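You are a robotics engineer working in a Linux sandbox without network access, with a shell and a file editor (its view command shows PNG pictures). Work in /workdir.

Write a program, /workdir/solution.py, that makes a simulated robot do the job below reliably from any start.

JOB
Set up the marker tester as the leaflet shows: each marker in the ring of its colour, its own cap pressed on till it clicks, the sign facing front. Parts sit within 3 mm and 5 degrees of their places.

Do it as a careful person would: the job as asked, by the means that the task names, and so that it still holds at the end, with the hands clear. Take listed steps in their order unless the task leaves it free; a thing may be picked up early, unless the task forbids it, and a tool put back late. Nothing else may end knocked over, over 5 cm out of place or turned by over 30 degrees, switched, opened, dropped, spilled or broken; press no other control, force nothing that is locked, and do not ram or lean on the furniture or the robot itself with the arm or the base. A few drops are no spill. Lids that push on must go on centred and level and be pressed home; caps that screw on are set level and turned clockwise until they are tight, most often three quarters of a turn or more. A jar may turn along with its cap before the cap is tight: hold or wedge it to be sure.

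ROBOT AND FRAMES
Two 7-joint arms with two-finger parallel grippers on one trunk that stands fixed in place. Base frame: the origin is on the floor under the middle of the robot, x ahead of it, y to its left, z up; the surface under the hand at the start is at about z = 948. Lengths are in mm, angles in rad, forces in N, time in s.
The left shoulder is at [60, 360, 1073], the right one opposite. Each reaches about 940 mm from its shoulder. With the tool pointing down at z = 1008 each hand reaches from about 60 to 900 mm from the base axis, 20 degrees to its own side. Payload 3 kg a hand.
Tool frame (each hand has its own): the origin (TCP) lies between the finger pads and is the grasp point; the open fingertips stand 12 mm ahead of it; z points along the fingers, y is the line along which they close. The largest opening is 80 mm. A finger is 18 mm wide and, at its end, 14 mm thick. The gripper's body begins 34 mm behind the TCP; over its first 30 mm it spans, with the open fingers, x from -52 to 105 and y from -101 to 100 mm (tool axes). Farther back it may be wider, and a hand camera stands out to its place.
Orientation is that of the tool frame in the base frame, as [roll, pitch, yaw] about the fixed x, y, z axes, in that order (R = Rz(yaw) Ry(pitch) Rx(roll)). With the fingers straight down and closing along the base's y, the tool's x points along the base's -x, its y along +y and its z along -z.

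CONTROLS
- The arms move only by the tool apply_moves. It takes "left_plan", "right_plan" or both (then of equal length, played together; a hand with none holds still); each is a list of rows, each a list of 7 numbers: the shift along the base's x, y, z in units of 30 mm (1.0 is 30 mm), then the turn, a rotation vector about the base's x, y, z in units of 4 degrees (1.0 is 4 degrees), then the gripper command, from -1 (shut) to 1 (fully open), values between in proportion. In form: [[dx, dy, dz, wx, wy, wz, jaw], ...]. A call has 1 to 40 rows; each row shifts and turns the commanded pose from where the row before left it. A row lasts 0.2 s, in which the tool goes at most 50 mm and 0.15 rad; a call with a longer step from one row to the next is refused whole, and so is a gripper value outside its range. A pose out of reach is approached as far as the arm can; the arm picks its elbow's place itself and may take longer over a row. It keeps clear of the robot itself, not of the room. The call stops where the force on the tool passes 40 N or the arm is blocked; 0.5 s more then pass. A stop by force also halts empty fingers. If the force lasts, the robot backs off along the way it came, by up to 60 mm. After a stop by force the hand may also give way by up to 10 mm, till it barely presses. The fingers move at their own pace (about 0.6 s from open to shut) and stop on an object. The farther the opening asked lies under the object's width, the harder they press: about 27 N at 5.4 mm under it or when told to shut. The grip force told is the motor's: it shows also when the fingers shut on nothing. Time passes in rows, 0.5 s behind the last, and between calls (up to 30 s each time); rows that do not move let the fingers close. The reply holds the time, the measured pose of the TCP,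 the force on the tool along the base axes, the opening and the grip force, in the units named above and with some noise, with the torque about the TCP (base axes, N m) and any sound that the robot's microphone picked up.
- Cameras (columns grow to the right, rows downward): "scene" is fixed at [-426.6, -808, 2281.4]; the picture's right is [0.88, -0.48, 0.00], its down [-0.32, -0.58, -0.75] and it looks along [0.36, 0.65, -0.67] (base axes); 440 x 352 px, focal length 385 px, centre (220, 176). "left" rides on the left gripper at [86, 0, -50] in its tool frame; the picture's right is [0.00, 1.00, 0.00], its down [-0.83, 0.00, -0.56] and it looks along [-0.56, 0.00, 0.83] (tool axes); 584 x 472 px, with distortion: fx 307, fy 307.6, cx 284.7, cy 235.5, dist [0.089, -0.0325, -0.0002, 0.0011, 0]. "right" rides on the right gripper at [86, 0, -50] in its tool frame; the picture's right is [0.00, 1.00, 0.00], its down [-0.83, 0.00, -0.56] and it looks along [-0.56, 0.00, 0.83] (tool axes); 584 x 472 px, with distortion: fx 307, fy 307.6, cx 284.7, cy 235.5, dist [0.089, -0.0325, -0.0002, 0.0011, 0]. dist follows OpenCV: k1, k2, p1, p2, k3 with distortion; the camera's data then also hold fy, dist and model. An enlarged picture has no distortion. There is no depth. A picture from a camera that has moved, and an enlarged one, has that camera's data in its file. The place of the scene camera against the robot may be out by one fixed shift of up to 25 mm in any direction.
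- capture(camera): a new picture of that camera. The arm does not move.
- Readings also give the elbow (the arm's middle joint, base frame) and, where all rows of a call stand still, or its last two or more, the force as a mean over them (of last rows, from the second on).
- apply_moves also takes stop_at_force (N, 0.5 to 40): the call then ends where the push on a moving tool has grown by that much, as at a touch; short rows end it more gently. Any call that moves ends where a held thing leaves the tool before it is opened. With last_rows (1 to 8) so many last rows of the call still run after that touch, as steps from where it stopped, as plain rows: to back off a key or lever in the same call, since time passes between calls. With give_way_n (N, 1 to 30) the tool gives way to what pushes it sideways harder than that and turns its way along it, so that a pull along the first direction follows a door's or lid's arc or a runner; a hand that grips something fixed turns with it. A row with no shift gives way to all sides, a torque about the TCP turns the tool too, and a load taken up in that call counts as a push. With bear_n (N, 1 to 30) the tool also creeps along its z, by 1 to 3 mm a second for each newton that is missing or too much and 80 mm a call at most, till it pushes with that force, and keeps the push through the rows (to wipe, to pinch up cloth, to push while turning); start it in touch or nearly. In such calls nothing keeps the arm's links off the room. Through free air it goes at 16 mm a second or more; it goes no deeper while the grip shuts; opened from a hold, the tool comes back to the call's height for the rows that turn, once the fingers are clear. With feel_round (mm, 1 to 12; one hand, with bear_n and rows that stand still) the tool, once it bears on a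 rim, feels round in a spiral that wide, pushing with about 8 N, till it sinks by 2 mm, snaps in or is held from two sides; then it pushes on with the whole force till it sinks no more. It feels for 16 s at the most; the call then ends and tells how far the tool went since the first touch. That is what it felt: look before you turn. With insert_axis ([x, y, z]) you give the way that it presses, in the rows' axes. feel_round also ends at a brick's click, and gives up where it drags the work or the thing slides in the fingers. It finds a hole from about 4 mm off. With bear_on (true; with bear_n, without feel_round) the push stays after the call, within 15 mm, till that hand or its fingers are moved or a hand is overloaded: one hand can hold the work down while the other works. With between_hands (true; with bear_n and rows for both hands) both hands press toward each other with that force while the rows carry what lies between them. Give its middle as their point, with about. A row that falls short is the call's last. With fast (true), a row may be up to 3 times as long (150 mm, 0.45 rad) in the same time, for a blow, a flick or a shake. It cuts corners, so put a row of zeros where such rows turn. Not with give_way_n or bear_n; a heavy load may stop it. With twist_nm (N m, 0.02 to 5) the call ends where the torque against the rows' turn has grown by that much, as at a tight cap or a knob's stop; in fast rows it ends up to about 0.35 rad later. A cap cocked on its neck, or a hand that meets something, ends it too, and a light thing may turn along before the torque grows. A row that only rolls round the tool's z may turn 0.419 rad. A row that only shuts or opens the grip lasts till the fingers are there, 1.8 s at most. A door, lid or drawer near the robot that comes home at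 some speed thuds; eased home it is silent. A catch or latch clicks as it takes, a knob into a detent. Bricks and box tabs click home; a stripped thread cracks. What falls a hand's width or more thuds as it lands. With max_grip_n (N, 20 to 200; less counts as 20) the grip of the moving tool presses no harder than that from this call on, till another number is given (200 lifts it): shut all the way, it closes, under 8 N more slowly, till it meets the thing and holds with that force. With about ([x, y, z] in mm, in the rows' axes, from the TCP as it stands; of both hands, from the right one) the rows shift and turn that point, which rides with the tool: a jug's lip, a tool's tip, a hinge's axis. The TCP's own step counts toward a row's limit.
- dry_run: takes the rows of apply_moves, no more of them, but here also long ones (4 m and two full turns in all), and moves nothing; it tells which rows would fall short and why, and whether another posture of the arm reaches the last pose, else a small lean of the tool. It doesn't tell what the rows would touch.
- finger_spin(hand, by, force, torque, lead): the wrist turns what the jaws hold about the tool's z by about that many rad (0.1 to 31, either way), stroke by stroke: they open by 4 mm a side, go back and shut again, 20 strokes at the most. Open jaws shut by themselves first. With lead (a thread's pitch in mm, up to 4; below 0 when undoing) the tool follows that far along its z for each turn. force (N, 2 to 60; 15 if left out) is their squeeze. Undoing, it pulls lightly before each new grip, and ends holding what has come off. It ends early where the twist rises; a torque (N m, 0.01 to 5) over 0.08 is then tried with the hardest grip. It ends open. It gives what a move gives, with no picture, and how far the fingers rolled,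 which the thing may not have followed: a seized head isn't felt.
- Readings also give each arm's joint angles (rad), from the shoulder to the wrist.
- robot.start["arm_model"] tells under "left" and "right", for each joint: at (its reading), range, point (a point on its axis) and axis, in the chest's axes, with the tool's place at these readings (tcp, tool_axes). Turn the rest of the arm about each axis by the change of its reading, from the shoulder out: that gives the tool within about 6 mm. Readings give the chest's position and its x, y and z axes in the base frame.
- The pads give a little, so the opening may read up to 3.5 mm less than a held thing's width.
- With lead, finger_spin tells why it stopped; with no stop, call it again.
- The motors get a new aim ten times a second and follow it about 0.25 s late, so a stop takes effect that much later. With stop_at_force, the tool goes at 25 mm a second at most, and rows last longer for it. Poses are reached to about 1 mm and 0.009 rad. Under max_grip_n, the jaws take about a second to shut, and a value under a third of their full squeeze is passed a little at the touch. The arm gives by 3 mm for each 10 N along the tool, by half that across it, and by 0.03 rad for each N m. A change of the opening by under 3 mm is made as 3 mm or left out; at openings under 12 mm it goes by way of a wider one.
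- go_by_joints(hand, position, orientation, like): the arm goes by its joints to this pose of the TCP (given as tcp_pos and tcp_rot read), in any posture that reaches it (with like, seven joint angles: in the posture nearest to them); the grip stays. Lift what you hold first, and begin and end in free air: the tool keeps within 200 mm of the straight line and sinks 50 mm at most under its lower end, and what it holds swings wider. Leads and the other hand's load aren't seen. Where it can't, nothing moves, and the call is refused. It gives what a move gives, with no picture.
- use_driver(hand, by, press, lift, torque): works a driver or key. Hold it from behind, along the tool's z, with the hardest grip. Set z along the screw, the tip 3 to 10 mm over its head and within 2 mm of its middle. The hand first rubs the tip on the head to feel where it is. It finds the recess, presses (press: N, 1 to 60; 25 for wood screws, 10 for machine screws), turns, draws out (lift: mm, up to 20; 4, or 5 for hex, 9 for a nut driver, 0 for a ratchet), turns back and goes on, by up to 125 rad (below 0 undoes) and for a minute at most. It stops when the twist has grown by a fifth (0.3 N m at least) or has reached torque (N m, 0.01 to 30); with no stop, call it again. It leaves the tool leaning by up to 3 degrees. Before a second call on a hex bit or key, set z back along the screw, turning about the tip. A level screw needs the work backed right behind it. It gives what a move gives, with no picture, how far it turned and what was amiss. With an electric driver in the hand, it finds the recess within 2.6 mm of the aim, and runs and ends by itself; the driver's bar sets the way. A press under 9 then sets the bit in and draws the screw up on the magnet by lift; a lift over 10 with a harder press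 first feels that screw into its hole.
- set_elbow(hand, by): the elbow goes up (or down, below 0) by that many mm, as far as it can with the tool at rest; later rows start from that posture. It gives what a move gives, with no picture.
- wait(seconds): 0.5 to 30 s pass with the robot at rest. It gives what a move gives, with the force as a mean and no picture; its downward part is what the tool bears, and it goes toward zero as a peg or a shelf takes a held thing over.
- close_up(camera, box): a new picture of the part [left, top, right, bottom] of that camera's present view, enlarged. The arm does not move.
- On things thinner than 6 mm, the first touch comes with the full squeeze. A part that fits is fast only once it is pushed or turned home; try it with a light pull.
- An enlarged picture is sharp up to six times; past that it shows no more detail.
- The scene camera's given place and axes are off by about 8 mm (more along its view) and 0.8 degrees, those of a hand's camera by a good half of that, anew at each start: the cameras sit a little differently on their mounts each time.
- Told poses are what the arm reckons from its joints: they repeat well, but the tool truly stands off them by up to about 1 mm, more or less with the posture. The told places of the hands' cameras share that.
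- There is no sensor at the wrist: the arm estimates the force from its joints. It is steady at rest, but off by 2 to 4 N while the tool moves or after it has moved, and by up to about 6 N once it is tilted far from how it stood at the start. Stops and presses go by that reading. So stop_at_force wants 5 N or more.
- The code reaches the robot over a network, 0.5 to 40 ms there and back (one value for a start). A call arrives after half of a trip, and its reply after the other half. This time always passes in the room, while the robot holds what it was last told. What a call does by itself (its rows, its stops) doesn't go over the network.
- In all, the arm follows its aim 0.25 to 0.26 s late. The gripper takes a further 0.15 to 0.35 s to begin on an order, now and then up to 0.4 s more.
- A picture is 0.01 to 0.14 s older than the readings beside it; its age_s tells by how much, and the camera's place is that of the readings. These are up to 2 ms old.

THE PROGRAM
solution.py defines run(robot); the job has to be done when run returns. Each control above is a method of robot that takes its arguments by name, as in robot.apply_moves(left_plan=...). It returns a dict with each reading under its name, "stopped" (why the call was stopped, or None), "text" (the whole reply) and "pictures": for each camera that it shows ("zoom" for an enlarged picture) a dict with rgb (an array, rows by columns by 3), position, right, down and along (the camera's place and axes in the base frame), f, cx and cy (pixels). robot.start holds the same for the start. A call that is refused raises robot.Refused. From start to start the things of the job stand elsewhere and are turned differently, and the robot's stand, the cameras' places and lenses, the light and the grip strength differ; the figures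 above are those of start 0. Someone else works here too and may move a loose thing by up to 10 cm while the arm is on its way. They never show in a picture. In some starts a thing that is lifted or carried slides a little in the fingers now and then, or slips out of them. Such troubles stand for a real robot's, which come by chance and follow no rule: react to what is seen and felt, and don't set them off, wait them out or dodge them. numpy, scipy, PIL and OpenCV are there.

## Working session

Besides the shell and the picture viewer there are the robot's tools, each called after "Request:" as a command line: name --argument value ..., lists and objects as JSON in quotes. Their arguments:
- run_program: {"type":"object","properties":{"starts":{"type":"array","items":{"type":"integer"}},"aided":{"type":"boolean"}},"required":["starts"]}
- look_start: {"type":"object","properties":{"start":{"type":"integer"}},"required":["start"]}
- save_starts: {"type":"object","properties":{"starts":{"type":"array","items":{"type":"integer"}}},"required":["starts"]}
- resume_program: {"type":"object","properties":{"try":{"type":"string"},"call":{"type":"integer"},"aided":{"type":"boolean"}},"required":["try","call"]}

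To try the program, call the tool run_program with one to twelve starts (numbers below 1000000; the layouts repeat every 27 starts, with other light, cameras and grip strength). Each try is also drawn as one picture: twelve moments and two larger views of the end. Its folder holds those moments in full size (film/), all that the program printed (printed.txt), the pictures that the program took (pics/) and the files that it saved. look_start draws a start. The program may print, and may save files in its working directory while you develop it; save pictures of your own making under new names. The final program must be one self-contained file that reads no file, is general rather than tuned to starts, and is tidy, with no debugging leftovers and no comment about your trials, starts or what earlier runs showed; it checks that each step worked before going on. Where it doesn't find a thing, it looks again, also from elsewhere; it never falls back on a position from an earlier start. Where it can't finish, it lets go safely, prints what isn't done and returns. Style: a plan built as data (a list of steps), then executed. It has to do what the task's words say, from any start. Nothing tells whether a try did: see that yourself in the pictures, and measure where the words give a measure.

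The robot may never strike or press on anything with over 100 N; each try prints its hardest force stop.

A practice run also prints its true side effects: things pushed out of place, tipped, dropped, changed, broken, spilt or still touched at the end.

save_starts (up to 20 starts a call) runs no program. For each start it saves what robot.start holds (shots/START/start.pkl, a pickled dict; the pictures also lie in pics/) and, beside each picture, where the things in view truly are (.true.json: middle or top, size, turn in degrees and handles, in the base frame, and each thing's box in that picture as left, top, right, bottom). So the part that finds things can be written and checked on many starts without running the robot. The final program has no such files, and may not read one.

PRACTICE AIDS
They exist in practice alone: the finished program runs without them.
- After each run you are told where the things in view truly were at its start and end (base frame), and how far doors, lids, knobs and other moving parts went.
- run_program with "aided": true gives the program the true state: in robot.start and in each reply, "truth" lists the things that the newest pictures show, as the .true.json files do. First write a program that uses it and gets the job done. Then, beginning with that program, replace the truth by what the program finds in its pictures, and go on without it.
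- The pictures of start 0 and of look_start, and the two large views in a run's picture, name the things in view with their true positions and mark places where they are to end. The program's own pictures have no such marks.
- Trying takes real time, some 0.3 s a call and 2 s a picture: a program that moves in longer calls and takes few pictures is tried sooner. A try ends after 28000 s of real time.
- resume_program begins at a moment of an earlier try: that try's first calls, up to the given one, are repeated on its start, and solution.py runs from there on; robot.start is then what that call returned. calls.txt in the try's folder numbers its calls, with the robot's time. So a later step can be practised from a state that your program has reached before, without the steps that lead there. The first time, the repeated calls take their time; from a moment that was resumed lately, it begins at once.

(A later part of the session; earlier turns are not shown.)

```bash
cd /workdir; cat dev/p3.py
```

```text
# ---------------------------------------------------------------- grips

APPROACH = 45.0    # parts are taken and set down along an upright stroke of this length
STAGING = grid((-130,), (-70, -20, 30, 80), (0,))    # free places on the board for changing the grip


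@dataclass
class Grip:
    tools: Pose       # tool poses that all give this hold
    openings: np.ndarray
    hold: Pose
    width: float
    cost: float


def standing_grips(part, final):
    shape = part.shape
    upside_down = end_for_end(Pose(), shape) if part.pose.axis[2] < 0 else Pose()
    spins = Pose(np.zeros((36, 3)), about("z", np.arange(0, 360, 10)))
    for depth, tilt in grid((10, 14, 18), range(25, 61, 5) if final else range(-20, 51, 10)):
        R = pointing(0, tilt)
        tool = Pose((shape.length - depth) * UP - PAD_MIDDLE * R[:, 2], R)
        yield Grip(part.pose @ upside_down @ spins @ tool, np.full(36, shape.width + 12), (upside_down @ tool).inverse(),
                   shape.width, ((tilt - 40) / 20) ** 2 * final + abs(depth - 12) / 10)


def lying_grips(part, final, tight):
    """Grips with the fingertips just off the ground: across the rod, perhaps askew or leaning, or end to end."""
    shape, flat = part.shape, Pose(R=about("y", -90))
    if final:
        ways = grid(shape.length - np.array((10, 14, 18)), (0,), range(-55, -24, 5), (0,), (3,))
    else:
        spread, tilts = shape.length / 2 + np.arange(-18, 19, 4.5), range(-55, 56, 10) if tight else range(-50, 51, 10)
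        ways = np.vstack([grid(spread, (0, 180), tilts, (0,), (3, 5.5)), grid(spread, (0, 180), tilts, (-6, 6), (2.5,))]
                         + [grid(spread, (0, 180), tilts, (-11, 11), (0.5,))] * tight)
        if shape is CAP:
            ways = np.vstack([ways, grid((shape.length / 2,), (-90, 90), tilts, (0,), (3, 6))])
    for along, azimuth, tilt, lean, gap in ways:
        across = azimuth % 180 == 0
        skews = np.array([0] if final else [0, -10, 10, -20, 20, -30, 30, -40, 40, -50, 50][:11 if across else 5 + 2 * tight])
        width = shape.width if across else shape.length
        openings = (4.5 if tight else 8) + width / np.cos(np.radians(skews)) + 18 * abs(np.tan(np.radians(skews)))
        R = about("x", lean) @ pointing(azimuth + skews, tilt)
        height = gap - shape.width / 2 - fingertip_height(R[0])
        tools = flat @ Pose(np.tile(about("x", lean) @ (along, 0, height), (len(skews), 1)), R)
        cost = ((tilt + 42) / 20) ** 2 if final else abs(along - shape.length / 2) / 8 + abs(tilt) / 20
        yield Grip(part.pose @ tools, openings, tools[0].inverse(), width, cost + abs(lean) / 2 + max(gap - 3, 0) / 2)


def sign_grips(part):
    """Grips on the upper part of either side."""
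    for side, height, tilt in grid((-1, 1), (163, 140, 120), range(40, 81, 5)):
        tool = Pose((0, side * (SIGN_HALF_WIDTH - 12), height), pointing(-90 * side, tilt))
        yield Grip(batch([part.pose @ tool]), np.array([24.0]), tool.inverse(), SIGN.width,
                   ((tilt - 55) / 20) ** 2 + (163 - height) / 30)


def grips(part, final, tight):
    """The ways to take a part; the final ones let the hand's camera watch it go into its place."""
    ways = (sign_grips(part) if part.shape is SIGN else standing_grips(part, final) if part.upright
            else lying_grips(part, final, tight))
    return [grip for grip in ways if hand_distance(grip.hold(part.shape.surface), 80).min() > 4]


def placing(tool, hold, point, axis, spins=0.0):
    """Tool poses that bring a held part's foot to a point and its axis to a direction, then spun about the vertical."""
    R = about("z", spins) @ turn(swing(tool.R @ hold.axis, axis)) @ tool.R
    return Pose(point - R @ hold.p, R)


def settled(pose):
    """A rod's pose spun about its axis so that, if it lies, its x points down."""
    if abs(pose.axis[2]) > 0.7:
        return pose
    return Pose(pose.p, about("z", heading(pose.axis)) @ about("y", np.degrees(np.arccos(pose.axis[2]))))


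@dataclass
class Transfer:
    part: Part
    final: bool    # to the part's own place, not to a free spot
    hand: Hand
    grip: Grip
    choice: int
    place: Pose
    cost: float


# ---------------------------------------------------------------- the bench: what is known, and getting about on it

STANDING_SPREAD, LYING_SPREAD = np.array([[1, 1, 0.3, 0.5, 0.5, 0.01], [0.2, 1.5, 1.5, 3, 0.35, 0.01]])
EXITS = [(0, 0, 50), (0, 0, 110), (0, 0, 180), (-110, 0, 30), (-170, 0, 110), (-240, 0, 190)]
LOOKING_HEIGHT = 195.0
RACK_AREA = grid((-125, 80), (150, 260), (0, 110))
PEG_AREA = grid((-135, 95), (-260, -110), (0, 45))
SEARCH_AREAS = [grid((x - 130, x + 130), (y - 170, y + 170), (0,)) for x in (-30, -200) for y in (0, -230, 230)]
RING_AREA = grid((-55, 35), (-74, 74), (45,))
RING_VIEWS = [(0, 24, 280), (-45, 46, 195), (-25, 46, 95), (0, 12, 95), (30, 36, 95), (45, 56, 195)]    # aside, slant, height


class Bench:
    def __init__(self, robot):
        self.left, self.right = self.hands = Hand(robot, "left"), Hand(robot, "right")
        self.other = dict(zip(self.hands, self.hands[::-1]))
        self.chance = np.random.default_rng(0)
        self.kit, self.stand_known, self.surveyed = None, True, False
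        self.parts = {(shape, ring): Part(shape, ring=ring) for shape in (MARKER, CAP) for ring in range(len(RINGS))}
        self.parts[SIGN, None] = Part(SIGN)

    @property
    def holder(self):
        """Where the sign stands in its holder."""
        return self.kit @ Pose(np.mean(HOLDER, axis=1) * (1, 1, 0), about("z", -90))

    def goal(self, part):
        """Where a part belongs."""
        if part.shape is SIGN:
            return self.kit @ Pose(SLOT_FLOOR)
        return self.kit @ Pose(RINGS[part.ring] + UP * (BARREL_LENGTH * (part.shape is CAP) - HOLE_DEPTH))

    def in_place(self, part):
        """Whether a part's pose is that of its place. The sign, which could lean in its slot, has to stand quite upright."""
        goal = self.goal(part)
        offset = np.linalg.norm(part.middle - goal((0, 0, part.shape.length / 2)))
        if part.shape is SIGN:
            return offset < 2.8 and np.linalg.norm(turn_vector(goal.R.T @ part.pose.R)) < 1.9
        return offset < 4 and part.pose.axis[2] > np.cos(np.radians(5))

    def seen_parts(self, without=None):
        return np.vstack([np.zeros((0, 3))] + [part.pose(part.shape.surface) for part in self.parts.values()
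                                               if part.pose and part is not without])

    def cloud(self, without=None):
        """Points on everything that the hands must not touch; until the survey is over, the stores count as full."""
        return np.vstack([self.kit(FIXTURES), self.seen_parts(without)] + [self.kit(STORES)] * (not self.surveyed))

    def ground(self, point):
        return self.kit.p[2] + support_height(self.kit.inverse()([point]))[0]

    def in_sight(self, part):
        """A test for which points on a part are hidden neither by other things nor by the camera's own fingers."""
        cloud = np.vstack([self.kit(FIXTURES), self.seen_parts(part)])

        def test(view, points):
            ends = points + 12 * unit(view.camera.p - points)
            gaps = segment_distance(cloud[cloud[:, 2] > points[:, 2].min()], ends, np.broadcast_to(view.camera.p, ends.shape))
            local = self.kit.inverse()(points)
            return (gaps > 4.5) & (local[:, 2] > support_height(local) - 2.5) & past_fingers(view, points)

        return test

    def nearer_hand(self, point):
        return self.left if self.kit.inverse()(point)[1] > -100 else self.right

    # -- routes

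    def routes(self, hand, start, goal, vias):
        """Short and roomy routes by way of some of these poses, the best first: the stops, and where to go slowly."""
        cloud = np.vstack([self.cloud(hand.held), self.other[hand].surface()])
        floor = min(self.kit.p[2], self.ground(goal.p), self.ground(start.p))
        load = hand.held and (hand.held.shape, hand.hold)

        def room(tools):
            room = hand.clearance(tools, cloud, floor, hand.reading("opening"), load)
            if load:
                carried = tools @ hand.hold
                room = np.minimum(room, (carried.R[:, 2] @ load[0].outline.T).min(1) + carried.p[:, 2] - floor)
            return np.where(hand.ease(tools) < min(2, hand.ease(start) - 3), -np.inf, room)

        stops = batch([start, goal, *vias])
        rooms = room(stops)
        least = min(6, *rooms[:2]) - 0.7
        stops = stops[rooms >= least]
        places = np.column_stack([stops.p, 100 * stops.axis, hand.roll(stops)])
        costs, tight = np.linalg.norm(places - places[:, None], axis=2) + 15, {}
        while np.isfinite(least) and len(tight) < 900:
            before, path = dijkstra(costs, indices=0, return_predecessors=True)[1], [1]
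            while path[0] > 0:
                path.insert(0, before[path[0]])
            if path[0]:
                return
            legs = list(zip(path, path[1:]))
            fresh = [leg for leg in legs if leg not in tight]
            for a, b in fresh:
                rooms = room(batch(hand.between(stops[a], stops[b], 14, 6)))
                costs[a, b] += np.inf if rooms.min() < least else 6 * np.maximum(16 - rooms, 0).sum()
                tight[a, b] = rooms.min() < 20
            if not fresh or len(tight) > 40 and all(costs[leg] < np.inf for leg in legs):
                yield [stops[i] for i in path[1:]], [tight[leg] for leg in legs]
                costs[max(legs, key=costs.__getitem__)] = np.inf

    def go(self, hand, goal, alone=True):
        """Takes a hand to a pose. Unless both are needed, the other one makes way first."""
        if alone:
            self.park(self.other[hand])
        ends = hand.pose, goal

        def via(end, offset, outward):
            return Pose(end.p + offset, turn(outward * swing(end.axis, pointing(hand.azimuth_to(end.p), 35)[:, 2])) @ end.R)

        plain = [via(end, offset, 0) for end in ends for offset in EXITS]
        varied = [via(end, self.chance.uniform((-120, -70, 0), (20, 70, 200)) * self.chance.uniform(), self.chance.uniform() ** 2)
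                  for end in 70 * ends]
        for vias in (plain, plain + varied):
            for stops, slow in itertools.islice(self.routes(hand, *ends, vias), 4):
                if hand.can_follow(stops):
                    return hand.follow(stops, slow)
        raise NoRoute(f"the {hand.side} hand found no route")

    def park(self, hand):
        rest = Pose(hand.shoulder + (370, 50 * hand.outward, 200), DOWN)
        if hand.miss(rest) > 15:
            self.go(hand, rest, alone=False) if self.kit else hand.follow([rest], [False])

    # -- looking

    def look(self, hand, points, *wishes, part=None, alone=True, height=LOOKING_HEIGHT):
        """A picture of some points from above a height, along a ray as near as may be to a wish (azimuth, slant)."""
        target = points.mean(0)
        azimuth, slant, lag, back = grid(range(-180, 180, 10), (12, 24, 36, 46, 56, 64), (12, 25, 45), (1.7, 2.2)).T
        R, rays = pointing(azimuth, slant - lag), pointing(azimuth, slant)[..., 2]
        drop = (R[:, 2] @ (np.vstack([HAND_CORNERS, (0, 0, 18)]) - hand.eye.p).T).min(1)
        distance = np.maximum((self.kit.p[2] + height - drop - target[2]) / -rays[:, 2],
                              back * np.linalg.norm(points - target, axis=1).max())
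        eyes = target - distance[:, None] * rays
        tools = Pose(eyes - R @ hand.eye.p, R)
        wished = pointing(*np.array(wishes, float).T)[..., 2]
        ease = hand.ease(tools)
        cost = np.degrees(np.arccos(np.clip(rays @ wished.T, -1, 1))).min(1) + abs(lag - 25) / 4 + 200 / np.maximum(ease, 1)
        framed = (points - eyes[:, None]) @ R @ hand.eye.R
        cost += 4 * back + 40 * np.maximum(abs(framed[..., :2] / framed[..., 2:]) - (0.85, 0.68), 0).max((1, 2))
        best = [i for i in np.argsort(cost)[:240] if ease[i] > 10]
        cloud = self.cloud(part)
        if part and best:
            sight = segment_distance(cloud[cloud[:, 2] > target[2]], target - 22 * rays[best], eyes[best])
            cost[best] += 5 * np.maximum(12 - sight, 0)
        partner = [] if alone else [self.other[hand].surface() + lift * UP for lift in (-APPROACH, 0, APPROACH)]
        room = hand.clearance(tools[best], np.vstack([self.cloud(), *partner]), self.kit.p[2], 80)
        for i in sorted(np.array(best)[room > 20], key=lambda i: cost[i])[:12]:
            try:
                self.go(hand, tools[i], alone)
            except NoRoute:
                continue
            hand.open(80.0)
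            return hand.picture(points)
        raise Trouble(f"the {hand.side} hand found no place to look from")

    def find_stand(self):
        """Finds the stand roughly, and balances each camera's colours on the board."""
        for hand in self.hands:
            self.park(hand)
        for hand, (x, y, azimuth) in itertools.product(self.hands, [(540, 180, -20), (500, 20, -10), (520, 380, -15)]):
            hand.follow([Pose((x, y * hand.outward, TABLE_HEIGHT + 330), pointing(azimuth * hand.outward, 5))], [False])
            view = hand.picture()
            hand.gain = hand.gain * 112 / np.percentile(view.rgb[..., 1], 70)
            self.kit = search_stand(View(view.picture, gain=hand.gain))
            if self.kit:
                return
            if y > 300:
                self.park(hand)
        raise Trouble("the stand was not found")

    def balance_colours(self, hand):
        view = self.look(hand, self.kit(SEARCH_AREAS[0]), (hand.azimuth_to(self.kit.p), 36))
        pixels = view.project(self.kit(grid(range(-160, 131, 5), range(-295, 296, 5), (0,))))
        board = view.read(view.rgb, pixels[view.shows(pixels)])
        lit = board[np.argsort(board[:, 1])][int(0.7 * len(board)):int(0.9 * len(board))]
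        hand.gain = hand.gain * BOARD_RGB / np.median(lit, axis=0)

    def calibrate(self):
        """Fits the stand's pose and both cameras' mounts to the rings as seen from several sides, far and near."""
        sights = []
        for hand in self.hands:
            self.balance_colours(hand)
            for aside, slant, height in RING_VIEWS:
                view = self.look(hand, self.kit(RING_AREA), (hand.azimuth_to(self.kit.p) + aside, slant), height=height)
                rough = search_stand(view)
                if not rough:
                    continue
                colours = read_ring_colours(view, rough)
                found = fit([view], ring_bodies(colours), rough, np.array([8, 8, 8, 2, 2, 3]), usable=past_fingers)
                if found.quality > 0.6:
                    sights.append((hand, view, view.project(found.pose(RINGS)), colours))
            if sum(sight[0] is hand for sight in sights) < 4:
                raise Trouble(f"the {hand.side} camera did not see the rings well enough")

        def kit_from(values):
            return self.kit @ Pose(values[12:15], about("z", values[15]))

        def residuals(values):
            mounts = dict(zip(self.hands, values[:12].reshape(2, 6)))
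            rings = kit_from(values)(RINGS)
            gaps = [(view.project(rings, view.told.nudged(mounts[hand])) - pixels) / view.scale(rings)[:, None]
                    for hand, view, pixels, _ in sights]
            return np.append(np.ravel(gaps) / 0.5, values / (*2 * (5, 5, 10, 0.7, 0.7, 0.7), 30, 30, 10, 10))

        values = least_squares(residuals, np.zeros(16), loss="soft_l1").x
        self.left.mount, self.right.mount = values[:12].reshape(2, 6)
        self.kit = kit_from(values)
        readings = [colours for *_, colours in sights]
        for (shape, ring), part in self.parts.items():
            part.colour = None if shape is SIGN else max(readings, key=readings.count)[ring]

    def track_stand(self, views, guess):
        """Corrects the kit's pose, and with it all that is on the board, by the rings. Tells whether they were seen."""
        rings = ring_bodies([self.parts[MARKER, ring].colour for ring in range(len(RINGS))])
        found = fit(views, rings, guess, np.array([2, 2, 0.4, 0.01, 0.01, 0.7]), usable=self.in_sight(None))
        if found.quality > 0.3:
            shift, self.kit = found.pose @ self.kit.inverse(), found.pose
            for part in self.parts.values():
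                if part.pose and all(part is not hand.held for hand in self.hands):
                    part.pose = shift @ part.pose
        return found.quality > 0.3

    def recheck_stand(self):
        """Looks whether the board has been shifted."""
        views = [self.look(self.left, self.kit(SEARCH_AREAS[0]), (azimuth, 12)) for azimuth in (-40, 0)]
        guesses = filter(None, itertools.chain([self.kit], map(search_stand, views)))
        self.stand_known = any(self.track_stand(views, guess) for guess in guesses)
        if not self.stand_known:
            raise Trouble("the stand was not found again")

    def refit(self, part, views, guesses, slack=1.0):
        """Fits a marker or cap near the best of some guesses, with more or less slack. Tells whether it was there."""
        fits = [fit(views, part.bodies, settled(guess), slack * (STANDING_SPREAD if abs(guess.axis[2]) > 0.7 else LYING_SPREAD),
                    usable=self.in_sight(part)) for guess in guesses]
        found = max(fits, key=lambda found: found.quality)
        part.known = found.quality > (0.55 if slack > 1 else 0.45)
        if part.known:
            part.pose = settled(found.pose)
            rest = self.ground(part.middle) + part.shape.width / 2
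            if abs(part.pose.axis[2]) < 0.07 and abs(part.middle[2] - rest) < 2:
                part.pose = settled(Pose(np.append(part.pose.p[:2], rest), turn(swing(UP, part.pose.axis * (1, 1, 0)))))
        return part.known

    def confirm(self, part, views):
        """Tells whether a marker or cap is still where it was, and corrects its pose."""
        return self.refit(part, views, [part.pose @ Pose((0, 0, slide)) for slide in ((0,) if part.upright else (0, -8, 8))])

    def recognise(self, part, views):
        """Looks for a marker or cap in these pictures. Tells whether it is there."""
        others = [self.kit(ring_band(RING_OUTSIDE + 2, RINGS[part.ring]))]
        others += [other.pose(other.shape.surface) for other in self.parts.values()
                   if other.known and other.colour == part.colour]
        guesses = search_rod(views, part, self.kit, others) + [self.goal(part)]
        if any(self.refit(part, views, guesses, slack) for slack in (2.5, 10)):
            on_peg = np.linalg.norm(self.kit(PEGS) - part.pose.p, axis=1).min() < 5
            part.ends_known = part.shape is MARKER or (part.upright and on_peg) or self.in_place(part)
        return part.known

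    def find(self, part):
        """Searches for a marker or cap: where it was last, where its kind is kept, then all round."""
        areas = [self.kit(area) for area in (RACK_AREA if part.shape is MARKER else PEG_AREA, *SEARCH_AREAS)]
        if part.pose:
            last = np.append(part.middle[:2], self.kit.p[2])
            areas = [last + grid((-110, 110), (-110, 110), (0, 60))] + sorted(areas, key=lambda a: np.linalg.norm(a.mean(0) - last))
        for area in areas:
            hand, views = self.nearer_hand(area.mean(0)), []
            for azimuth, slant in ((-50, 36), (5, 30), (-20, 12)):
                views.append(self.look(hand, area, (azimuth, slant)))
                if any(self.recognise(part, [other, views[-1]]) for other in views[:-1]):
                    return
        raise Trouble(f"the {part} was not found")

    def tell_ends(self, cap):
        """Looks at a loose cap's ends until it is clear which is the mouth."""
        hand, views, evidence = self.nearer_hand(cap.middle), [], 0
        way = heading(cap.pose.axis)
        wishes = [[(way, 56), (way + 180, 56)], [(way + 25, 46), (way + 205, 46)], [(way - 25, 56), (way + 155, 56)]]
        for wish in [[(0, 12)], [(-40, 24)]] if cap.upright else wishes:
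            views.append(self.look(hand, cap.middle + grid(*3 * [(-30, 30)]), *wish, part=cap))
            if not self.confirm(cap, views):
                raise Trouble(f"the {cap} is no longer where it was")
            evidence = mouth_evidence(views, cap, self.in_sight(cap))
            if abs(evidence) >= 1:
                break
        if evidence < 0:
            cap.pose = settled(end_for_end(cap.pose, CAP))
        cap.ends_known = abs(evidence) >= 1

    def sight_sign(self, sign, hand, guess, starts, alone=True):
        """Fits the sign near a guess in pictures from two sides. Gives its pose, or None, and the pictures.

        Near the slot the pictures also take in the rings, so that sign and stand are measured together.
        """
        at_stand = np.linalg.norm(guess.p - self.kit(SLOT_FLOOR)) < 2 * APPROACH
        frame = np.vstack([guess(SIGN.outline)] + [self.kit(RING_AREA)] * int(at_stand))
        azimuths = (-75 * hand.outward, -25 * hand.outward) if at_stand else (-65, -25)
        views = [self.look(hand, frame, (azimuth, 56), alone=alone) for azimuth in azimuths]
        if at_stand:
            self.track_stand(views, self.kit)
        spread, usable = np.array([2, 5, 4, 3, 2, 1]), self.in_sight(sign)
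        best = fit(views, sign.bodies, guess, spread, (3, 1.5, 0.8), usable)
        for start in starts:
            if best.quality > 0.75:
                break
            best = max(best, fit(views, sign.bodies, guess, spread, (4, 2, 0.8), usable, np.array(start, float)),
                       key=lambda found: found.quality)
        return best.pose if best.quality > 0.5 else None, views

    def find_sign(self, sign):
        """Finds the sign standing in its holder or in the slot, and which of its faces is printed."""
        starts = [(2.5 * lean, y, 0, 0, 1.6 * lean, 0) for y, lean in grid((0, -6, 6), (0, -1.5, 1.5))]
        for seat, hand in ((self.holder, self.right), (self.goal(sign), self.left)):
            pose, views = self.sight_sign(sign, hand, seat, starts)
            if pose:
                sign.pose = pose if shows_print(views, pose) else pose @ Pose(R=about("z", 180))
                sign.known = sign.ends_known = True
                return
        raise Trouble("the sign was not found")

    # -- choosing grips

    def rate(self, hand, tools, openings, cloud, floor, load=None):
        """What it costs to come down to these tool poses: much where room or reach is scarce."""
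        ease = np.minimum(hand.ease(tools), hand.ease(tools.raised(APPROACH)))
        room = np.where(ease > 3, FAR, 0)
        away = np.linalg.norm(cloud - tools.p.mean(0), axis=1)
        near, around = cloud[away < 50], cloud[away < 380]
        for points, lift in ((near, 0), (around[::7], 0), (around, 0), (around, APPROACH), (around, APPROACH / 2)):
            left = np.nonzero(room > 0.8)[0]
            if len(points) and len(left):
                room[left] = np.minimum(room[left], hand.clearance(
                    tools[left].raised(lift), points, floor, np.broadcast_to(openings, len(room))[left], load))
        sideways = np.cross(unit(tools.p - hand.shoulder), tools.axis)[:, 2]
        return np.where(room > 0.8, 30 / np.maximum(room, 0.8) + 40 / np.maximum(ease, 3) + 6 * sideways ** 2, np.inf)

    def free_spots(self, part, tool, hold, standing):
        """Tool poses that stand or lay a held rod on the board, and how poorly each serves the next grip."""
        axis, spins = tool.R @ hold.axis, np.arange(0, 360, 10)
        level = UP if standing else unit((axis if abs(axis[2]) < 0.7 else np.sign(axis[2]) * tool.axis) * (1, 1, 0))
        turned = placing(tool, hold, np.zeros(3), level, spins)
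        ways, spots = (turned @ hold).axis, self.kit(STAGING)
        rest = max(0 if standing else part.shape.width / 2, 2 - turned.p[0, 2] - fingertip_height(turned.R[0]))
        feet = (spots + rest * UP)[:, None] - (0 if standing else ways * part.shape.length / 2)
        gaps = np.linalg.norm((self.seen_parts(part) - spots[:, None])[..., :2], axis=2).min(1, keepdims=True)
        askew = abs(wrap(heading(-ways) - self.left.azimuth_to(spots)[:, None] - 10)) * (not standing)
        return (Pose((turned.p + feet).reshape(-1, 3), np.tile(turned.R, (len(spots), 1, 1))),
                np.ravel(np.maximum(90 - gaps, 0) / 4 + askew / 12))

    def rate_places(self, hand, part, tool, hold, width, final):
        """The best tool pose for setting a held part down, in its own place or on the board, and what it costs."""
        goal, load = self.goal(part), None if final else (part.shape, hold)
        if part.shape is SIGN:
            choices = [(batch([goal @ hold.inverse()]), 0)]
        elif final:
            choices = [(placing(tool, hold, goal.p, UP, np.arange(0, 360, 10)), 0)]
        else:
            can_stand = part.shape is CAP and (tool.R @ hold.axis)[2] > 0.7
            choices = [self.free_spots(part, tool, hold, standing) for standing in [True] * int(can_stand) + [False]]
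        for places, cost in choices:
            cost = cost + self.rate(hand, places, width + 12, self.cloud(part), self.kit.p[2], load)
            if cost.min() < np.inf:
                break
        return places[cost.argmin()], cost.min()

    def wedging(self, part, options):
        """For each tool pose of these grips, how deep a lying rod would be swung into its neighbours by the fingers."""
        if part.upright:
            return 0
        held = batch([part.pose] + [(grip.tools @ grip.hold)[i] for grip in options for i in range(len(grip.openings))])
        cloud, radius = self.cloud(part), part.shape.width / 2
        gaps = segment_distance(cloud[np.linalg.norm(cloud - part.middle, axis=1) < 120],
                                held.p + radius / 2 * held.axis, held.p + (part.shape.length - radius / 2) * held.axis)
        return np.maximum(min(gaps[0], radius) - gaps[1:], 0)

    def plan_transfer(self, part, final, tight=False):
        """The best way for either hand to take a part to its place or, if not final, to a free spot."""
        options, best = grips(part, final, tight), None
        if not options:
            return None
        tools = Pose(np.vstack([grip.tools.p for grip in options]), np.vstack([grip.tools.R for grip in options]))
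        openings = np.concatenate([grip.openings for grip in options])
        floor = min(self.kit.p[2], self.ground(part.middle))
        wedging, picks = self.wedging(part, options), []
        for hand in self.hands:
            costs = self.rate(hand, tools, openings, self.cloud(part), floor) + 2 * wedging
            journey = np.linalg.norm(hand.pose.p - part.middle) / 300
            for grip, cost in zip(options, np.split(costs, np.cumsum([len(grip.openings) for grip in options]))):
                crosses_over = part.shape is SIGN and grip.hold.inverse().p[1] * hand.outward < 0
                if not crosses_over:
                    cost = cost + (grip.openings - grip.openings.min()) / 3
                    variety = self.chance.uniform(0, 3) * max(part.troubles - 1, 0)
                    picks.append((cost.min() + grip.cost + journey + variety, hand, grip, cost.argmin()))
        for cost, hand, grip, choice in sorted(picks, key=lambda pick: pick[0]):
            if cost + 1.5 >= (best.cost if best else np.inf):
                break
            place, more = self.rate_places(hand, part, grip.tools[choice], grip.hold, grip.width, final)
            if cost + more < (best.cost if best else np.inf):
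                best = Transfer(part, final, hand, grip, choice, place, cost + more)
        return best
```

```bash
cd /workdir; cat dev/p4.py; cat dev/dbg.py; cat dev/lg.sh dev/mc.py
```

```text
# ---------------------------------------------------------------- handling

MOST_TRIES = 8


def surroundings(part, margin=8):
    """Points that frame a part in a picture."""
    return (part.pose(part.shape.surface)[:, None] + margin * grid(*3 * [(-1, 1)])).reshape(-1, 3)


def choose_transfer(bench, part):
    """Straight to the part's place if that is easy, else to a free spot; if it is boxed in, a neighbour goes first."""
    direct = bench.plan_transfer(part, final=True)
    if direct and (direct.cost < 12 or part.shape is SIGN):
        return direct
    if part.shape is not SIGN:
        relay = bench.plan_transfer(part, final=False) or bench.plan_transfer(part, final=False, tight=True)
        if direct and not (relay and relay.cost + 6 < direct.cost):
            return direct
        if relay and relay.cost < 30:
            return relay
        gaps = {other: np.linalg.norm((other.middle - part.middle)[:2]) for other in bench.parts.values()
                if other.known and not other.done and other is not part and other.shape is not SIGN}
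        for other in sorted(gaps, key=gaps.get):
            if gaps[other] < 90 and (clearing := bench.plan_transfer(other, final=False)):
                return clearing
        if relay:
            return relay
    part.known = False
    raise Trouble(f"there is no room to take the {part}")


def take(bench, transfer):
    """Comes down on a part, after a last look at it, and shuts the fingers on it."""
    part, hand, grip = transfer.part, transfer.hand, transfer.grip
    pick, opening = grip.tools[transfer.choice], grip.openings[transfer.choice]
    hand.open(min(opening, hand.opening))
    bench.go(hand, pick.raised(APPROACH))
    hand.open(opening)
    if part.shape is not SIGN:
        before = part.pose
        if not bench.confirm(part, [hand.picture(surroundings(part))]):
            raise Trouble(f"the {part} is no longer where it was")
        pick = part.pose @ before.inverse() @ pick
        if hand.clearance(batch([pick]), bench.cloud(part), bench.ground(part.middle) - 50, opening)[0] < 0:
            raise Trouble(f"the {part} has shifted too close to something")
    hand.follow([pick.raised(APPROACH)], within=1)
    if hand.feel(pick) and hand.pose.p[2] > pick.p[2] + 2.5:
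        part.known = False
        raise Trouble(f"the hand met something on its way down to the {part}")
    hand.grip(part, pick, grip.hold, grip.width)


def let_go(hand):
    if hand.held and hand.held.shape is not SIGN:
        hand.held.pose = settled(hand.held.pose)
    hand.open(min(max(hand.reading("opening"), 11) + 13, 80))
    hand.rise(APPROACH)


def set_down(bench, hand, place):
    bench.go(hand, place.raised(APPROACH))
    hand.feel(place.raised(-1.2))
    let_go(hand)


def sight_held_rod(bench, hand, place):
    """Measures in one picture how the rod sits in the fingers and where it has to go. Gives that goal."""
    part, goal = hand.held, bench.goal(hand.held)
    if part.shape is MARKER:
        seat = Part(MARKER, part.colour, pose=goal.raised(HOLE_DEPTH))
        bodies = [(lathe([(0, RING_OUTSIDE)], 64), part.colour)]
        ray = place.R @ (hand.hold.p - hand.eye.p)
        clear_of_ring = HOLE_DEPTH + 38 * -ray[2] / np.hypot(*ray[:2])
        hand.play([place.raised(np.clip(clear_of_ring, APPROACH, APPROACH + 25))] * 2)
    else:
        seat = bench.parts[MARKER, part.ring]
        bodies = seat.bodies
    view = hand.picture(np.vstack([surroundings(part), seat.pose(bodies[0][0])]))
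    pose = fit_held_rod(view, part, view.tool @ hand.hold)
    if not pose:
        raise Trouble(f"the {part} is not seen in the fingers")
    hand.hold, part.pose = view.tool.inverse() @ pose, pose
    found = fit([view], bodies, seat.pose, np.array([1, 1, 0.5, 0.5, 0.5, 0.01]), (4, 2, 1, 0.5), bench.in_sight(seat))
    if found.quality < 0.35:
        seat.known = seat.done = bench.stand_known = False
        raise Trouble(f"the place for the {part} is not where it was")
    return Pose((found.pose @ seat.pose.inverse() @ goal).p, goal.R)


def sight_held_sign(bench, hand):
    """Lets the other camera measure how the sign sits in the fingers, and where the slot is. Gives that goal."""
    slides = [(0, y, z, tip, 0, 0) for y, z, tip in grid((0, -7, 7), (0, -7, 7), (0, -5, 5))]
    pose, _ = bench.sight_sign(hand.held, bench.other[hand], hand.pose @ hand.hold, slides, alone=False)
    if not pose:
        raise Trouble("the sign is not seen in the fingers")
    hand.hold = hand.pose.inverse() @ pose
    return bench.goal(hand.held)


def insert(bench, hand, place):
    """Lowers the held part into its place, as deep as it goes under a light touch."""
    part = hand.held
    for attempt, aside in enumerate((0, 0, 1, -1, 0)):
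        bench.go(hand, place.raised(APPROACH), alone=not attempt)
        if part.shape is SIGN:
            place = sight_held_sign(bench, hand) @ Pose((aside, 0, 0)) @ hand.hold.inverse()
        else:
            goal = sight_held_rod(bench, hand, place)
            place = placing(place, hand.hold, goal.p + aside * unit(place.axis * (1, 1, 0)), UP)
        if bench.rate(hand, batch([place]), part.shape.width + 12, bench.cloud(part), bench.kit.p[2])[0] == np.inf:
            place, cost = bench.rate_places(hand, part, hand.pose, hand.hold, part.shape.width, final=True)
            if cost == np.inf:
                break
            continue
        hand.follow([place.raised(APPROACH)], within=0.7)
        part.clicked = False
        hand.feel(place.raised(-2))
        if part.clicked and part.shape is CAP or hand.pose.p[2] - place.p[2] < (10 if part.shape is CAP else 5):
            return
        hand.follow([place.raised(APPROACH)])
    part.ends_known = part.shape is not CAP
    raise Trouble(f"the {part} did not go into its place")


def finish_marker(bench, hand):
    """Lets go of a marker and looks whether it stays in its ring."""
    marker = hand.held
    let_go(hand)
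    marker.pose = bench.goal(marker)
    if not (bench.confirm(marker, [hand.picture(surroundings(marker))]) and bench.in_place(marker)):
        marker.known = False
        raise Trouble(f"the {marker} does not stand in its ring")
    marker.pose = bench.goal(marker)


def finish_cap(bench, hand):
    """Presses a cap home till it clicks, and lets go. One that stays silent time and again is left as it is."""
    cap = hand.held
    for force in (22, 28, 30):
        if not cap.clicked:
            hand.press_down(force)
    let_go(hand)
    cap.pose, cap.known = bench.goal(cap), cap.clicked
    if not cap.clicked and cap.troubles < MOST_TRIES // 2:
        raise Trouble(f"the {cap} did not click")


def finish_sign(bench, hand):
    """Lets go of the sign while it bears on a lip of its slot, which keeps it from leaning, and looks whether it did."""
    sign, middle = hand.held, hand.pose
    leans = [(2.5 * lean, 0, 0, 0, 1.6 * lean, 0) for lean in (-1.5, 1.5)]
    for attempt, way in enumerate((-3, 3, -3, 3)):
        if attempt:
            hand.play([middle])
            hand.open(0.0)
        hand.play([Pose(middle.p + share * way * bench.kit.R[:, 0], middle.R) for share in (1 / 3, 2 / 3, 1)])
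        hand.open(24.0)
        pose, _ = bench.sight_sign(sign, bench.other[hand], bench.goal(sign), leans, alone=False)
        sign.pose, sign.known = pose or sign.pose, bool(pose)
        if not sign.known or bench.in_place(sign):
            break
    hand.rise(APPROACH)
    if not (sign.known and bench.in_place(sign)):
        raise Trouble("the sign does not stand upright in its slot")


FINISH = {MARKER: finish_marker, CAP: finish_cap, SIGN: finish_sign}


def locate(bench, part):
    if not bench.stand_known:
        bench.recheck_stand()
    if not part.known:
        bench.find_sign(part) if part.shape is SIGN else bench.find(part)
    if not part.ends_known:
        bench.tell_ends(part)


def put_in_place(bench, part):
    """Takes a part to its place, on the way setting it down for a better grip where that is needed."""
    for _ in range(6):
        locate(bench, part)
        there = bench.in_place(part)
        if there and (part.shape is not CAP or part.clicked):
            return
        transfer = bench.plan_transfer(part, final=True) if there else choose_transfer(bench, part)
        if not transfer:
            break
        take(bench, transfer)
        if not there:
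            transfer.hand.rise(APPROACH)
            (insert if transfer.final else set_down)(bench, transfer.hand, transfer.place)
        if transfer.final:
            return FINISH[part.shape](bench, transfer.hand)
    raise Trouble(f"no good grip on the {part} was found")


def put_aside(bench, hand):
    """Sets a held part down: in its holder or on a free spot, or failing that right where the hand is."""
    part = hand.held
    try:
        if part.shape is SIGN:
            place = bench.holder @ hand.hold.inverse()
        else:
            place, cost = bench.rate_places(hand, part, hand.pose, hand.hold, hand.reading("opening"), final=False)
            if cost == np.inf:
                raise Trouble(f"there is no free spot for the {part}")
        set_down(bench, hand, place)
    except Trouble:
        for _ in range(3):
            if not hand.held or hand.feel(hand.pose.raised(-120)):
                break
        let_go(hand)
    part.known = False


def make_safe(bench):
    """Sets down whatever is still held and lifts the hands off the work."""
    for hand in bench.hands if bench.kit else ():
        try:
            if hand.held:
                put_aside(bench, hand)
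            elif hand.opening == 0:
                let_go(hand)
            elif hand.clearance(batch([hand.pose]), bench.cloud(), bench.kit.p[2], hand.reading("opening"))[0] < 8:
                hand.rise(25)
        except Exception as trouble:
            print("Trouble while making safe:", trouble)


def attempt(bench, action, *details):
    """Tells whether an action went through; if not, the hands are made safe."""
    try:
        action(bench, *details)
        return True
    except Exception as trouble:
        print("Trouble:", trouble)
        make_safe(bench)
        return False


# ---------------------------------------------------------------- the plan

def calibrate(bench):
    bench.find_stand()
    bench.calibrate()


def survey(bench):
    """Finds the sign, the caps and the markers."""
    bench.find_sign(bench.parts[SIGN, None])
    for shape, hand, area, wishes in ((CAP, bench.right, PEG_AREA, ((-50, 36), (15, 30))),
                                      (MARKER, bench.left, RACK_AREA, ((-50, 36), (-15, 50)))):
        views = [bench.look(hand, bench.kit(area), wish) for wish in wishes]
        parts = [part for part in bench.parts.values() if part.shape is shape]
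        for part in 2 * parts:
            if not part.known:
                bench.recognise(part, views)
    for part in bench.parts.values():
        if not part.known:
            attempt(bench, Bench.find, part)
    bench.surveyed = True


def prepare(bench, action):
    return any(attempt(bench, action) for _ in range(3))


def place_all(bench, shape, rings):
    """Puts these parts in their places: a lost one first, else the nearest; one that failed twice waits for the others."""
    parts = [bench.parts[shape, ring] for ring in rings]
    while waiting := [part for part in parts if not part.done]:
        part = min(waiting, key=lambda part: (part.troubles // 2, part.known and 1 + part.middle[0]))
        if shape is CAP and not bench.parts[MARKER, part.ring].done:
            part = bench.parts[MARKER, part.ring]
        if part.troubles >= MOST_TRIES:
            return False
        part.done = attempt(bench, put_in_place, part)
        part.troubles += not part.done
    return True


PLAN = [(prepare, calibrate),
        (prepare, survey),
        (place_all, MARKER, ROWS[0]),
        (place_all, CAP, ROWS[0]),
        (place_all, MARKER, ROWS[1]),
        (place_all, CAP, ROWS[1]),
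        (place_all, SIGN, [None])]


def run(robot):
    bench = Bench(robot)
    for step, *details in PLAN:
        if not step(bench, *details):
            break
    for hand in 2 * bench.hands:
        attempt(bench, Bench.park, hand)
    left = [str(part) for part in bench.parts.values() if not part.done or part.shape is CAP and not part.clicked]
    print("Not done: " + ", ".join(left) if left else "The marker tester is set up.")


# ================================================================ DEV ONLY
import pickle as _pk, time as _tm, traceback as _tb, functools as _ft
np.set_printoptions(precision=1, suppress=True, linewidth=200)
_S = dict(n=0, f=0, truth=[], t0=_tm.time(), bench=None, quiet=0)
def _log(*a):
    b = _S['bench']; t = max(h.reply['time'] for h in b.hands) if b else 0
    with open('log.txt', 'a') as fh: _print('[%5.0f %4.0f]' % (t, _tm.time() - _S['t0']), *a, file=fh)
_print = print
class _Abort(BaseException): pass
def print(*a):
    _log('PRINT', *a); _print(*a, flush=True); _S['quiet'] += 1
    if a and a[0].startswith('Trouble') and not isinstance(a[-1], Trouble): _log(_tb.format_exc())
    if _S['quiet'] > 10: raise _Abort()
def _near(p, name):
    c = [t for t in _S['truth'] if name in t['name'] and 'centre' in t and (name != 'marker' or t['name'] == 'tester marker')]
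    if not c: return ''
    t = min(c, key=lambda t: np.linalg.norm(np.array(t['centre']) - p))
    return 'err %s (tilt %s yaw %s)' % (p - np.array(t['centre']), t['tilt'], t['yaw'] + 90)
def _pp(part):
    if not part.pose: return f'{part}: none'
    mid = part.pose((0, 0, 63.5)) if part.shape is MARKER else part.middle
    return '%s at %s tilt %.1f head %.0f %s' % (part, mid, np.degrees(np.arccos(np.clip(part.pose.axis[2], -1, 1))), heading(part.pose.axis), _near(mid, part.shape.name))
class _Robot:
    def __init__(s, r): s.r = r; s.start = r.start; s.Refused = r.Refused; s.n = 0
    def __getattr__(s, k):
        def call(**kw):
            if _tm.time() - _S['t0'] > 4500: raise _Abort()
            r = getattr(s.r, k)(**kw); s.n += 1
            if k in ('capture', 'close_up') and r.get('truth'): _S['truth'] = r['truth']
            if r.get('heard'): _log('   heard', r['heard'], 'call', s.n)
            if r.get('stopped'): _log('   stopped:', r['stopped'][:110], 'call', s.n)
            if k == 'dry_run' and 'fall short' in r['text']: _log('   dry:', r['text'][:200])
            return r
        return call
_pic = Hand.picture
def _picture(self, points=None):
    v = _pic(self, points); _S['n'] += 1; v.n = _S['n']
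    _pk.dump(dict(picture=v.picture, mount=self.mount, gain=self.gain, tool=(v.tool.p, v.tool.R), opening=v.opening, side=self.side, truth=_S['truth']), open('v%03d.pkl' % v.n, 'wb'))
    return v
Hand.picture = _picture
_fit = fit
def fit(views, bodies, guess, spread, reaches=(5, 2.5, 1.2, 0.7), usable=None, start=None):
    r = _fit(views, bodies, guess, spread, reaches, usable, start); _S['f'] += 1
    ims = []
    for v in views:
        im = np.ascontiguousarray(np.clip(v.rgb * 1.4, 0, 255).astype(np.uint8)[:, :, ::-1])
        ev = np.vstack([c for c, _ in bodies])
        for colour, pts, nrm in silhouette(v, bodies, r.pose, np.linalg.norm(np.ptp(ev, axis=0)) / 60):
            if not len(pts): continue
            P = r.pose(pts); px = v.project(P); keep = usable(v, P) if usable else np.ones(len(P), bool)
            found, good = find_edges(v, P, nrm, colour, reaches[-1])
            gap = abs(dot(px - found, nrm) / (v.scale(P) + 1.3))
            for q, k, g, d in zip(px, keep, good, gap):
                if abs(q).max() < 5000: cv2.circle(im, tuple(np.rint(q * 16).astype(int)), 18, (255, 0, 255) if not k else (0, 255, 0) if g and d < .5 else (0, 0, 255), -1, cv2.LINE_AA, 4)
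        cv2.putText(im, 'f%d v%d %s q%.2f' % (_S['f'], getattr(v, 'n', 0), bodies[0][1], r.quality), (4, 16), 0, .55, (0, 255, 255), 1)
        ims.append(cv2.resize(im, (584, 472)))
    cv2.imwrite('f%03d.jpg' % _S['f'], np.hstack(ims))
    d = guess.inverse() @ r.pose
    _log('      fit f%d v%s %s q%.2f m%.2f shift %s turn %s' % (_S['f'], [getattr(v, 'n', 0) for v in views], bodies[0][1], r.quality, r.misfit, d.p, turn_vector(d.R)))
    return r
def _wrap(owner, name, after=None, before=None):
    f = owner[name] if isinstance(owner, dict) else getattr(owner, name)
    @_ft.wraps(f)
    def g(*a, **k):
        if before: _log(name, before(*a, **k))
        r = f(*a, **k)
        if after: _log('  ', name, '->', after(r, *a, **k))
        return r
    owner.__setitem__(name, g) if isinstance(owner, dict) else setattr(owner, name, g)
def _tp(T): return '%s az %.0f tilt %.0f' % (T.p, heading(-T.R[:, 0]), np.degrees(np.arcsin(-T.R[2, 0])))
_G = globals()
_wrap(Bench, 'calibrate', lambda r, b: 'kit %s yaw %.2f L %s R %s gains %s %s %s' % (b.kit.p, heading(b.kit.R[:, 0]), np.round(b.left.mount, 2).tolist(), np.round(b.right.mount, 2).tolist(), np.round(b.left.gain, 2).tolist(), np.round(b.right.gain, 2).tolist(), [b.parts[CAP, i].colour for i in range(6)]))
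_wrap(Bench, 'track_stand', lambda r, b, *a: '%s kit %s yaw %.2f truth %s' % (r, np.round(b.kit.p, 2).tolist(), heading(b.kit.R[:, 0]), [(t['centre'], t['yaw']) for t in _S['truth'] if 'wooden' in t['name']]))
_wrap(Bench, 'find_stand', lambda r, b: (b.kit.p, heading(b.kit.R[:, 0])))
_wrap(Bench, 'refit', lambda r, b, part, *a, **k: (r, _pp(part)))
_wrap(Bench, 'find', lambda r, b, part: _pp(part), lambda b, part: str(part))
_wrap(Bench, 'find_sign', lambda r, b, part: _pp(part) + ' faces %.0f' % heading(-part.pose.R[:, 0]))
_wrap(Bench, 'tell_ends', lambda r, b, part: (part.ends_known, _pp(part)))
_wrap(Bench, 'sight_sign', lambda r, b, s, *a, **k: _pp(Part(SIGN, pose=r[0])))
_wrap(Bench, 'look', lambda r, b, h, *a, **k: 'v%d %s %s elbow %s' % (r.n, h.side, _tp(h.pose), h.reading('elbow')))
_wrap(_G, 'mouth_evidence', lambda r, *a: round(r, 2))
_wrap(_G, 'choose_transfer', lambda r, b, part: '%s final=%s %s cost %.1f open %.0f pick %s place %s' % (r.part, r.final, r.hand.side, r.cost, r.grip.openings[r.choice], _tp(r.grip.tools[r.choice]), _tp(r.place)))
_wrap(Hand, 'grip', lambda r, h, *a: 'opening %s at %s off %s elbow %s call %d' % (h.reading('opening'), h.pose.p, h.pose.p - a[1].p, h.reading('elbow'), h.robot.n))
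_wrap(Hand, 'feel', lambda r, h, goal: 'touched=%s off %s F %s' % (r, h.pose.p - goal.p, h.reading('contact_force')))
_wrap(Hand, 'press_down', lambda r, h, f: 'at %s F %s' % (h.pose.p, h.reading('contact_force')))
_wrap(_G, 'sight_held_rod', lambda r, b, h, pl: 'goal off %s held %s' % (r.p - b.goal(h.held).p, _pp(h.held)))
_wrap(_G, 'put_in_place', lambda r, b, part: 'DONE ' + _pp(part), lambda b, part: '%s call %d' % (part, b.left.robot.n))
_init = Bench.__init__
def _binit(self, robot):
    _init(self, robot); _S['bench'] = self
Bench.__init__ = _binit
_run = run
def run(robot):
    try: _run(_Robot(robot))
    except _Abort: _print('ABORTED')
    except Exception as e: _log(_tb.format_exc()); _print('CRASH', repr(e))
# lg.sh run pattern-from : compact log
grep -v "look ->" /workdir/runs/$1/log.txt | grep -v "fit f.*shift" | sed -n "/${2:-put_in_place}/,\$p" | sed 's/  */ /g; s/(True, //; s/ elbow \[[^]]*\]//; s/stopped in row/row/' | cut -c1-${3:-170}
import sys; A=sys.argv[1:]; sys.argv=['x']
exec(open('/workdir/dev/plancheck.py').read().split("if __name__")[0]+open('/workdir/dev/p4.py').read())
def setpose(h,T):
    h.reply=dict(h.reply); h.reply[h.side+'_tcp_pos']=list(T.p); h.reply[h.side+'_tcp_rot']=list(Rotation.from_matrix(T.R).as_euler('xyz'))
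Hand.can_follow=lambda s,st:True
LEN=[]
Hand.follow=lambda s,st,*a,**k:(LEN.append(len(st)),setpose(s,st[-1]))
def scene(seed):
    rng=np.random.default_rng(seed)
    while True:
        n=int(rng.integers(27)); b=make(n); b.surveyed=True
        ly=[p for p in b.parts.values() if p.shape is CAP and not p.upright]
        if ly: break
    part=ly[rng.integers(len(ly))]
    row=ROWS[part.ring//3]
    for (shape,ring),p in b.parts.items():
        if shape is SIGN or p is part: continue
        if ring<row[0] or (ring in row and (shape is MARKER or p.middle[0]<part.middle[0])): p.pose=b.goal(p); p.done=True
    p0=part.pose; m0=part.middle
    while True:
        moved=seed%4>0
        d=about('z',rng.uniform(0,360))[:,0]*(rng.uniform(20,100) if moved else rng.uniform(0,2))
        Rm=about('z',rng.uniform(-30,30)*moved+180*rng.integers(2))@p0.R
        part.pose=Pose(m0+d-Rm[:,2]*23.2,Rm)
        gap=segment_distance(b.cloud(part),part.pose((0,0,5))[None],part.pose((0,0,41))[None])[0]
        k=b.kit.inverse()(part.middle)
        if gap>(11 if moved else 8) and inside(BOARD,k,-10) and not inside(NEST,k) and k[0]<125: return n,b,part
def trial(seed):
    n,b,part=scene(seed); k=b.kit.inverse()(part.middle); t0=time.time()
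    out='%4d L%2d %-6s x%4d y%4d (kit %4d %4d) h%4d '%(seed,n,part.colour,*part.middle[:2],*k[:2],heading(part.pose.axis))
    for h in b.hands: b.park(h)
    for step in range(6):
        try:
            t=choose_transfer(b,part); final=t.final; q=t.part
            h=t.hand; h.held=None; pick=t.grip.tools[t.choice]; h.reply=dict(h.reply); h.reply[h.side+'_opening']=t.grip.openings[t.choice]
            out+='| %s %s c%.0f o%d '%('F' if final else 'r' if q is part else 'CLEAR',h.side[0],t.cost,t.grip.openings[t.choice])
            b.go(h,pick.raised(45)); h.held,h.hold=q,t.grip.hold; h.reply[h.side+'_opening']=t.grip.width
            b.go(h,t.place.raised(45)); h.held=None; q.pose=settled(t.place@t.grip.hold)
            if final: break
        except Trouble as e:
            out+='FAIL '+str(e); break
    else: out+='FAIL loops'
    print(out,'%.0fs'%(time.time()-t0),flush=True)
if __name__=='__main__':
    for seed in (range(int(A[0]),int(A[1])) if len(A)==2 else map(int,A[0].split(','))): trial(seed)
```

```bash
cd /workdir; grep -h "grip ->" runs/020_start*/log.txt | sed 's/ elbow.*//' | awk '{print}' | sed 's/.*opening/opening/' | sed 's/  */ /g' | awk -F'off' '{print $2}' | tr -d '[]' | awk '{print $3}' | sort -n | uniq -c | tr '\n' ' '; echo; sh dev/lg.sh 020_start40 'put_in_place' 200 | grep -n -B12 -A12 "slipped\|shut to" | head -80
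```

```text
      1 -1.2       2 -0.9       2 -0.8       3 -0.7       6 -0.6       5 -0.5      10 -0.4       8 -0.3      14 -0.2      16 -0.1      10 -0.       8 0.       8 0.1      17 0.2       8 0.3      12 0.4       5 0.5       6 0.6       5 0.7       3 0.8       2 0.9       1 1.       1 1.1       1 1.2       1 1.5       1 2.5 
66-[ 286 643] grip -> opening 19.1 at [789. -54. 993.9] off [-0.7 -0.3 0.7] call 198
67-[ 297 670] feel -> touched=False off [-0.4 -0.9 0.3] F [-2.1, -0.2, 1.7]
68-[ 300 678] choose_transfer -> green cap final=False left cost 6.1 open 32 pick [720.7 5.1 998.2] az 10 tilt 10 place [610.1 92.2 999.1] az -40 tilt 10
69-[ 306 688] refit -> (np.True_, 'green cap at [720.6 5.4 982.1] tilt 0.2 head -60 err [0.6 0.4 0.1] (tilt 0 yaw 0.0)')
70-[ 310 694] feel -> touched=False off [0.7 0. 0.5] F [-1.3, -1.5, 1.3]
71-[ 311 698] grip -> opening 18.7 at [720.8 5.4 998.9] off [0.7 0.1 0.6] call 211
72-[ 318 717] feel -> touched=False off [-0.2 -0. 0.8] F [-1.3, 0.1, 1.8]
73-[ 320 724] choose_transfer -> blue cap final=False left cost 47.0 open 35 pick [785. -19.3 978.5] az -130 tilt -8 place [594.3 243. 978.6] az -180 tilt -10
74-[ 330 738] refit -> (np.True_, 'blue cap at [799.3 -12.3 969.5] tilt 90.0 head -151 err [0.3 0.7 1.5] (tilt 90 yaw 30.0)')
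75-[ 335 746] feel -> touched=False off [0.2 0.3 1.4] F [-0.1, -0.2, 1.2]
76-[ 336 750] grip -> opening 18.7 at [783.8 -21.5 981. ] off [ 0.7 -1.3 2.5] call 226
77-[ 336 755] stopped: row 5 (left hand): the held thing left the tool; the commanded pose is now the measured one call 227
78:[ 338 755] PRINT Trouble: the blue cap slipped out of the fingers
79-[ 341 763] PRINT Trouble while making safe: the left hand did not get where it was sent
80-[ 341 763] put_in_place blue cap call 231
81-[ 341 763] find blue cap
82-[ 354 783] refit -> (False, 'blue cap at [817.9 -7.6 948. ] tilt 90.0 head 0 err [167.9 -12.6 -34. ] (tilt 0 yaw 0.0)')
83-[ 354 783] refit -> (False, 'blue cap at [817.9 -7.6 948. ] tilt 90.0 head 0 err [167.9 -12.6 -34. ] (tilt 0 yaw 0.0)')
84-[ 355 786] refit -> (False, 'blue cap at [817.9 -7.6 948. ] tilt 90.0 head 0 err [167.9 -12.6 -34. ] (tilt 0 yaw 0.0)')
85-[ 355 786] refit -> (False, 'blue cap at [817.9 -7.6 948. ] tilt 90.0 head 0 err [167.9 -12.6 -34. ] (tilt 0 yaw 0.0)')
86-[ 355 786] refit -> (False, 'blue cap at [817.9 -7.6 948. ] tilt 90.0 head 0 err [167.9 -12.6 -34. ] (tilt 0 yaw 0.0)')
87-[ 355 786] refit -> (False, 'blue cap at [817.9 -7.6 948. ] tilt 90.0 head 0 err [167.9 -12.6 -34. ] (tilt 0 yaw 0.0)')
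88-[ 361 796] refit -> (False, 'blue cap at [817.9 -7.6 948. ] tilt 90.0 head 0 err [167.9 -12.6 -34. ] (tilt 0 yaw 0.0)')
89-[ 361 796] refit -> (False, 'blue cap at [817.9 -7.6 948. ] tilt 90.0 head 0 err [167.9 -12.6 -34. ] (tilt 0 yaw 0.0)')
90-[ 362 799] refit -> (False, 'blue cap at [817.9 -7.6 948. ] tilt 90.0 head 0 err [167.9 -12.6 -34. ] (tilt 0 yaw 0.0)')
```

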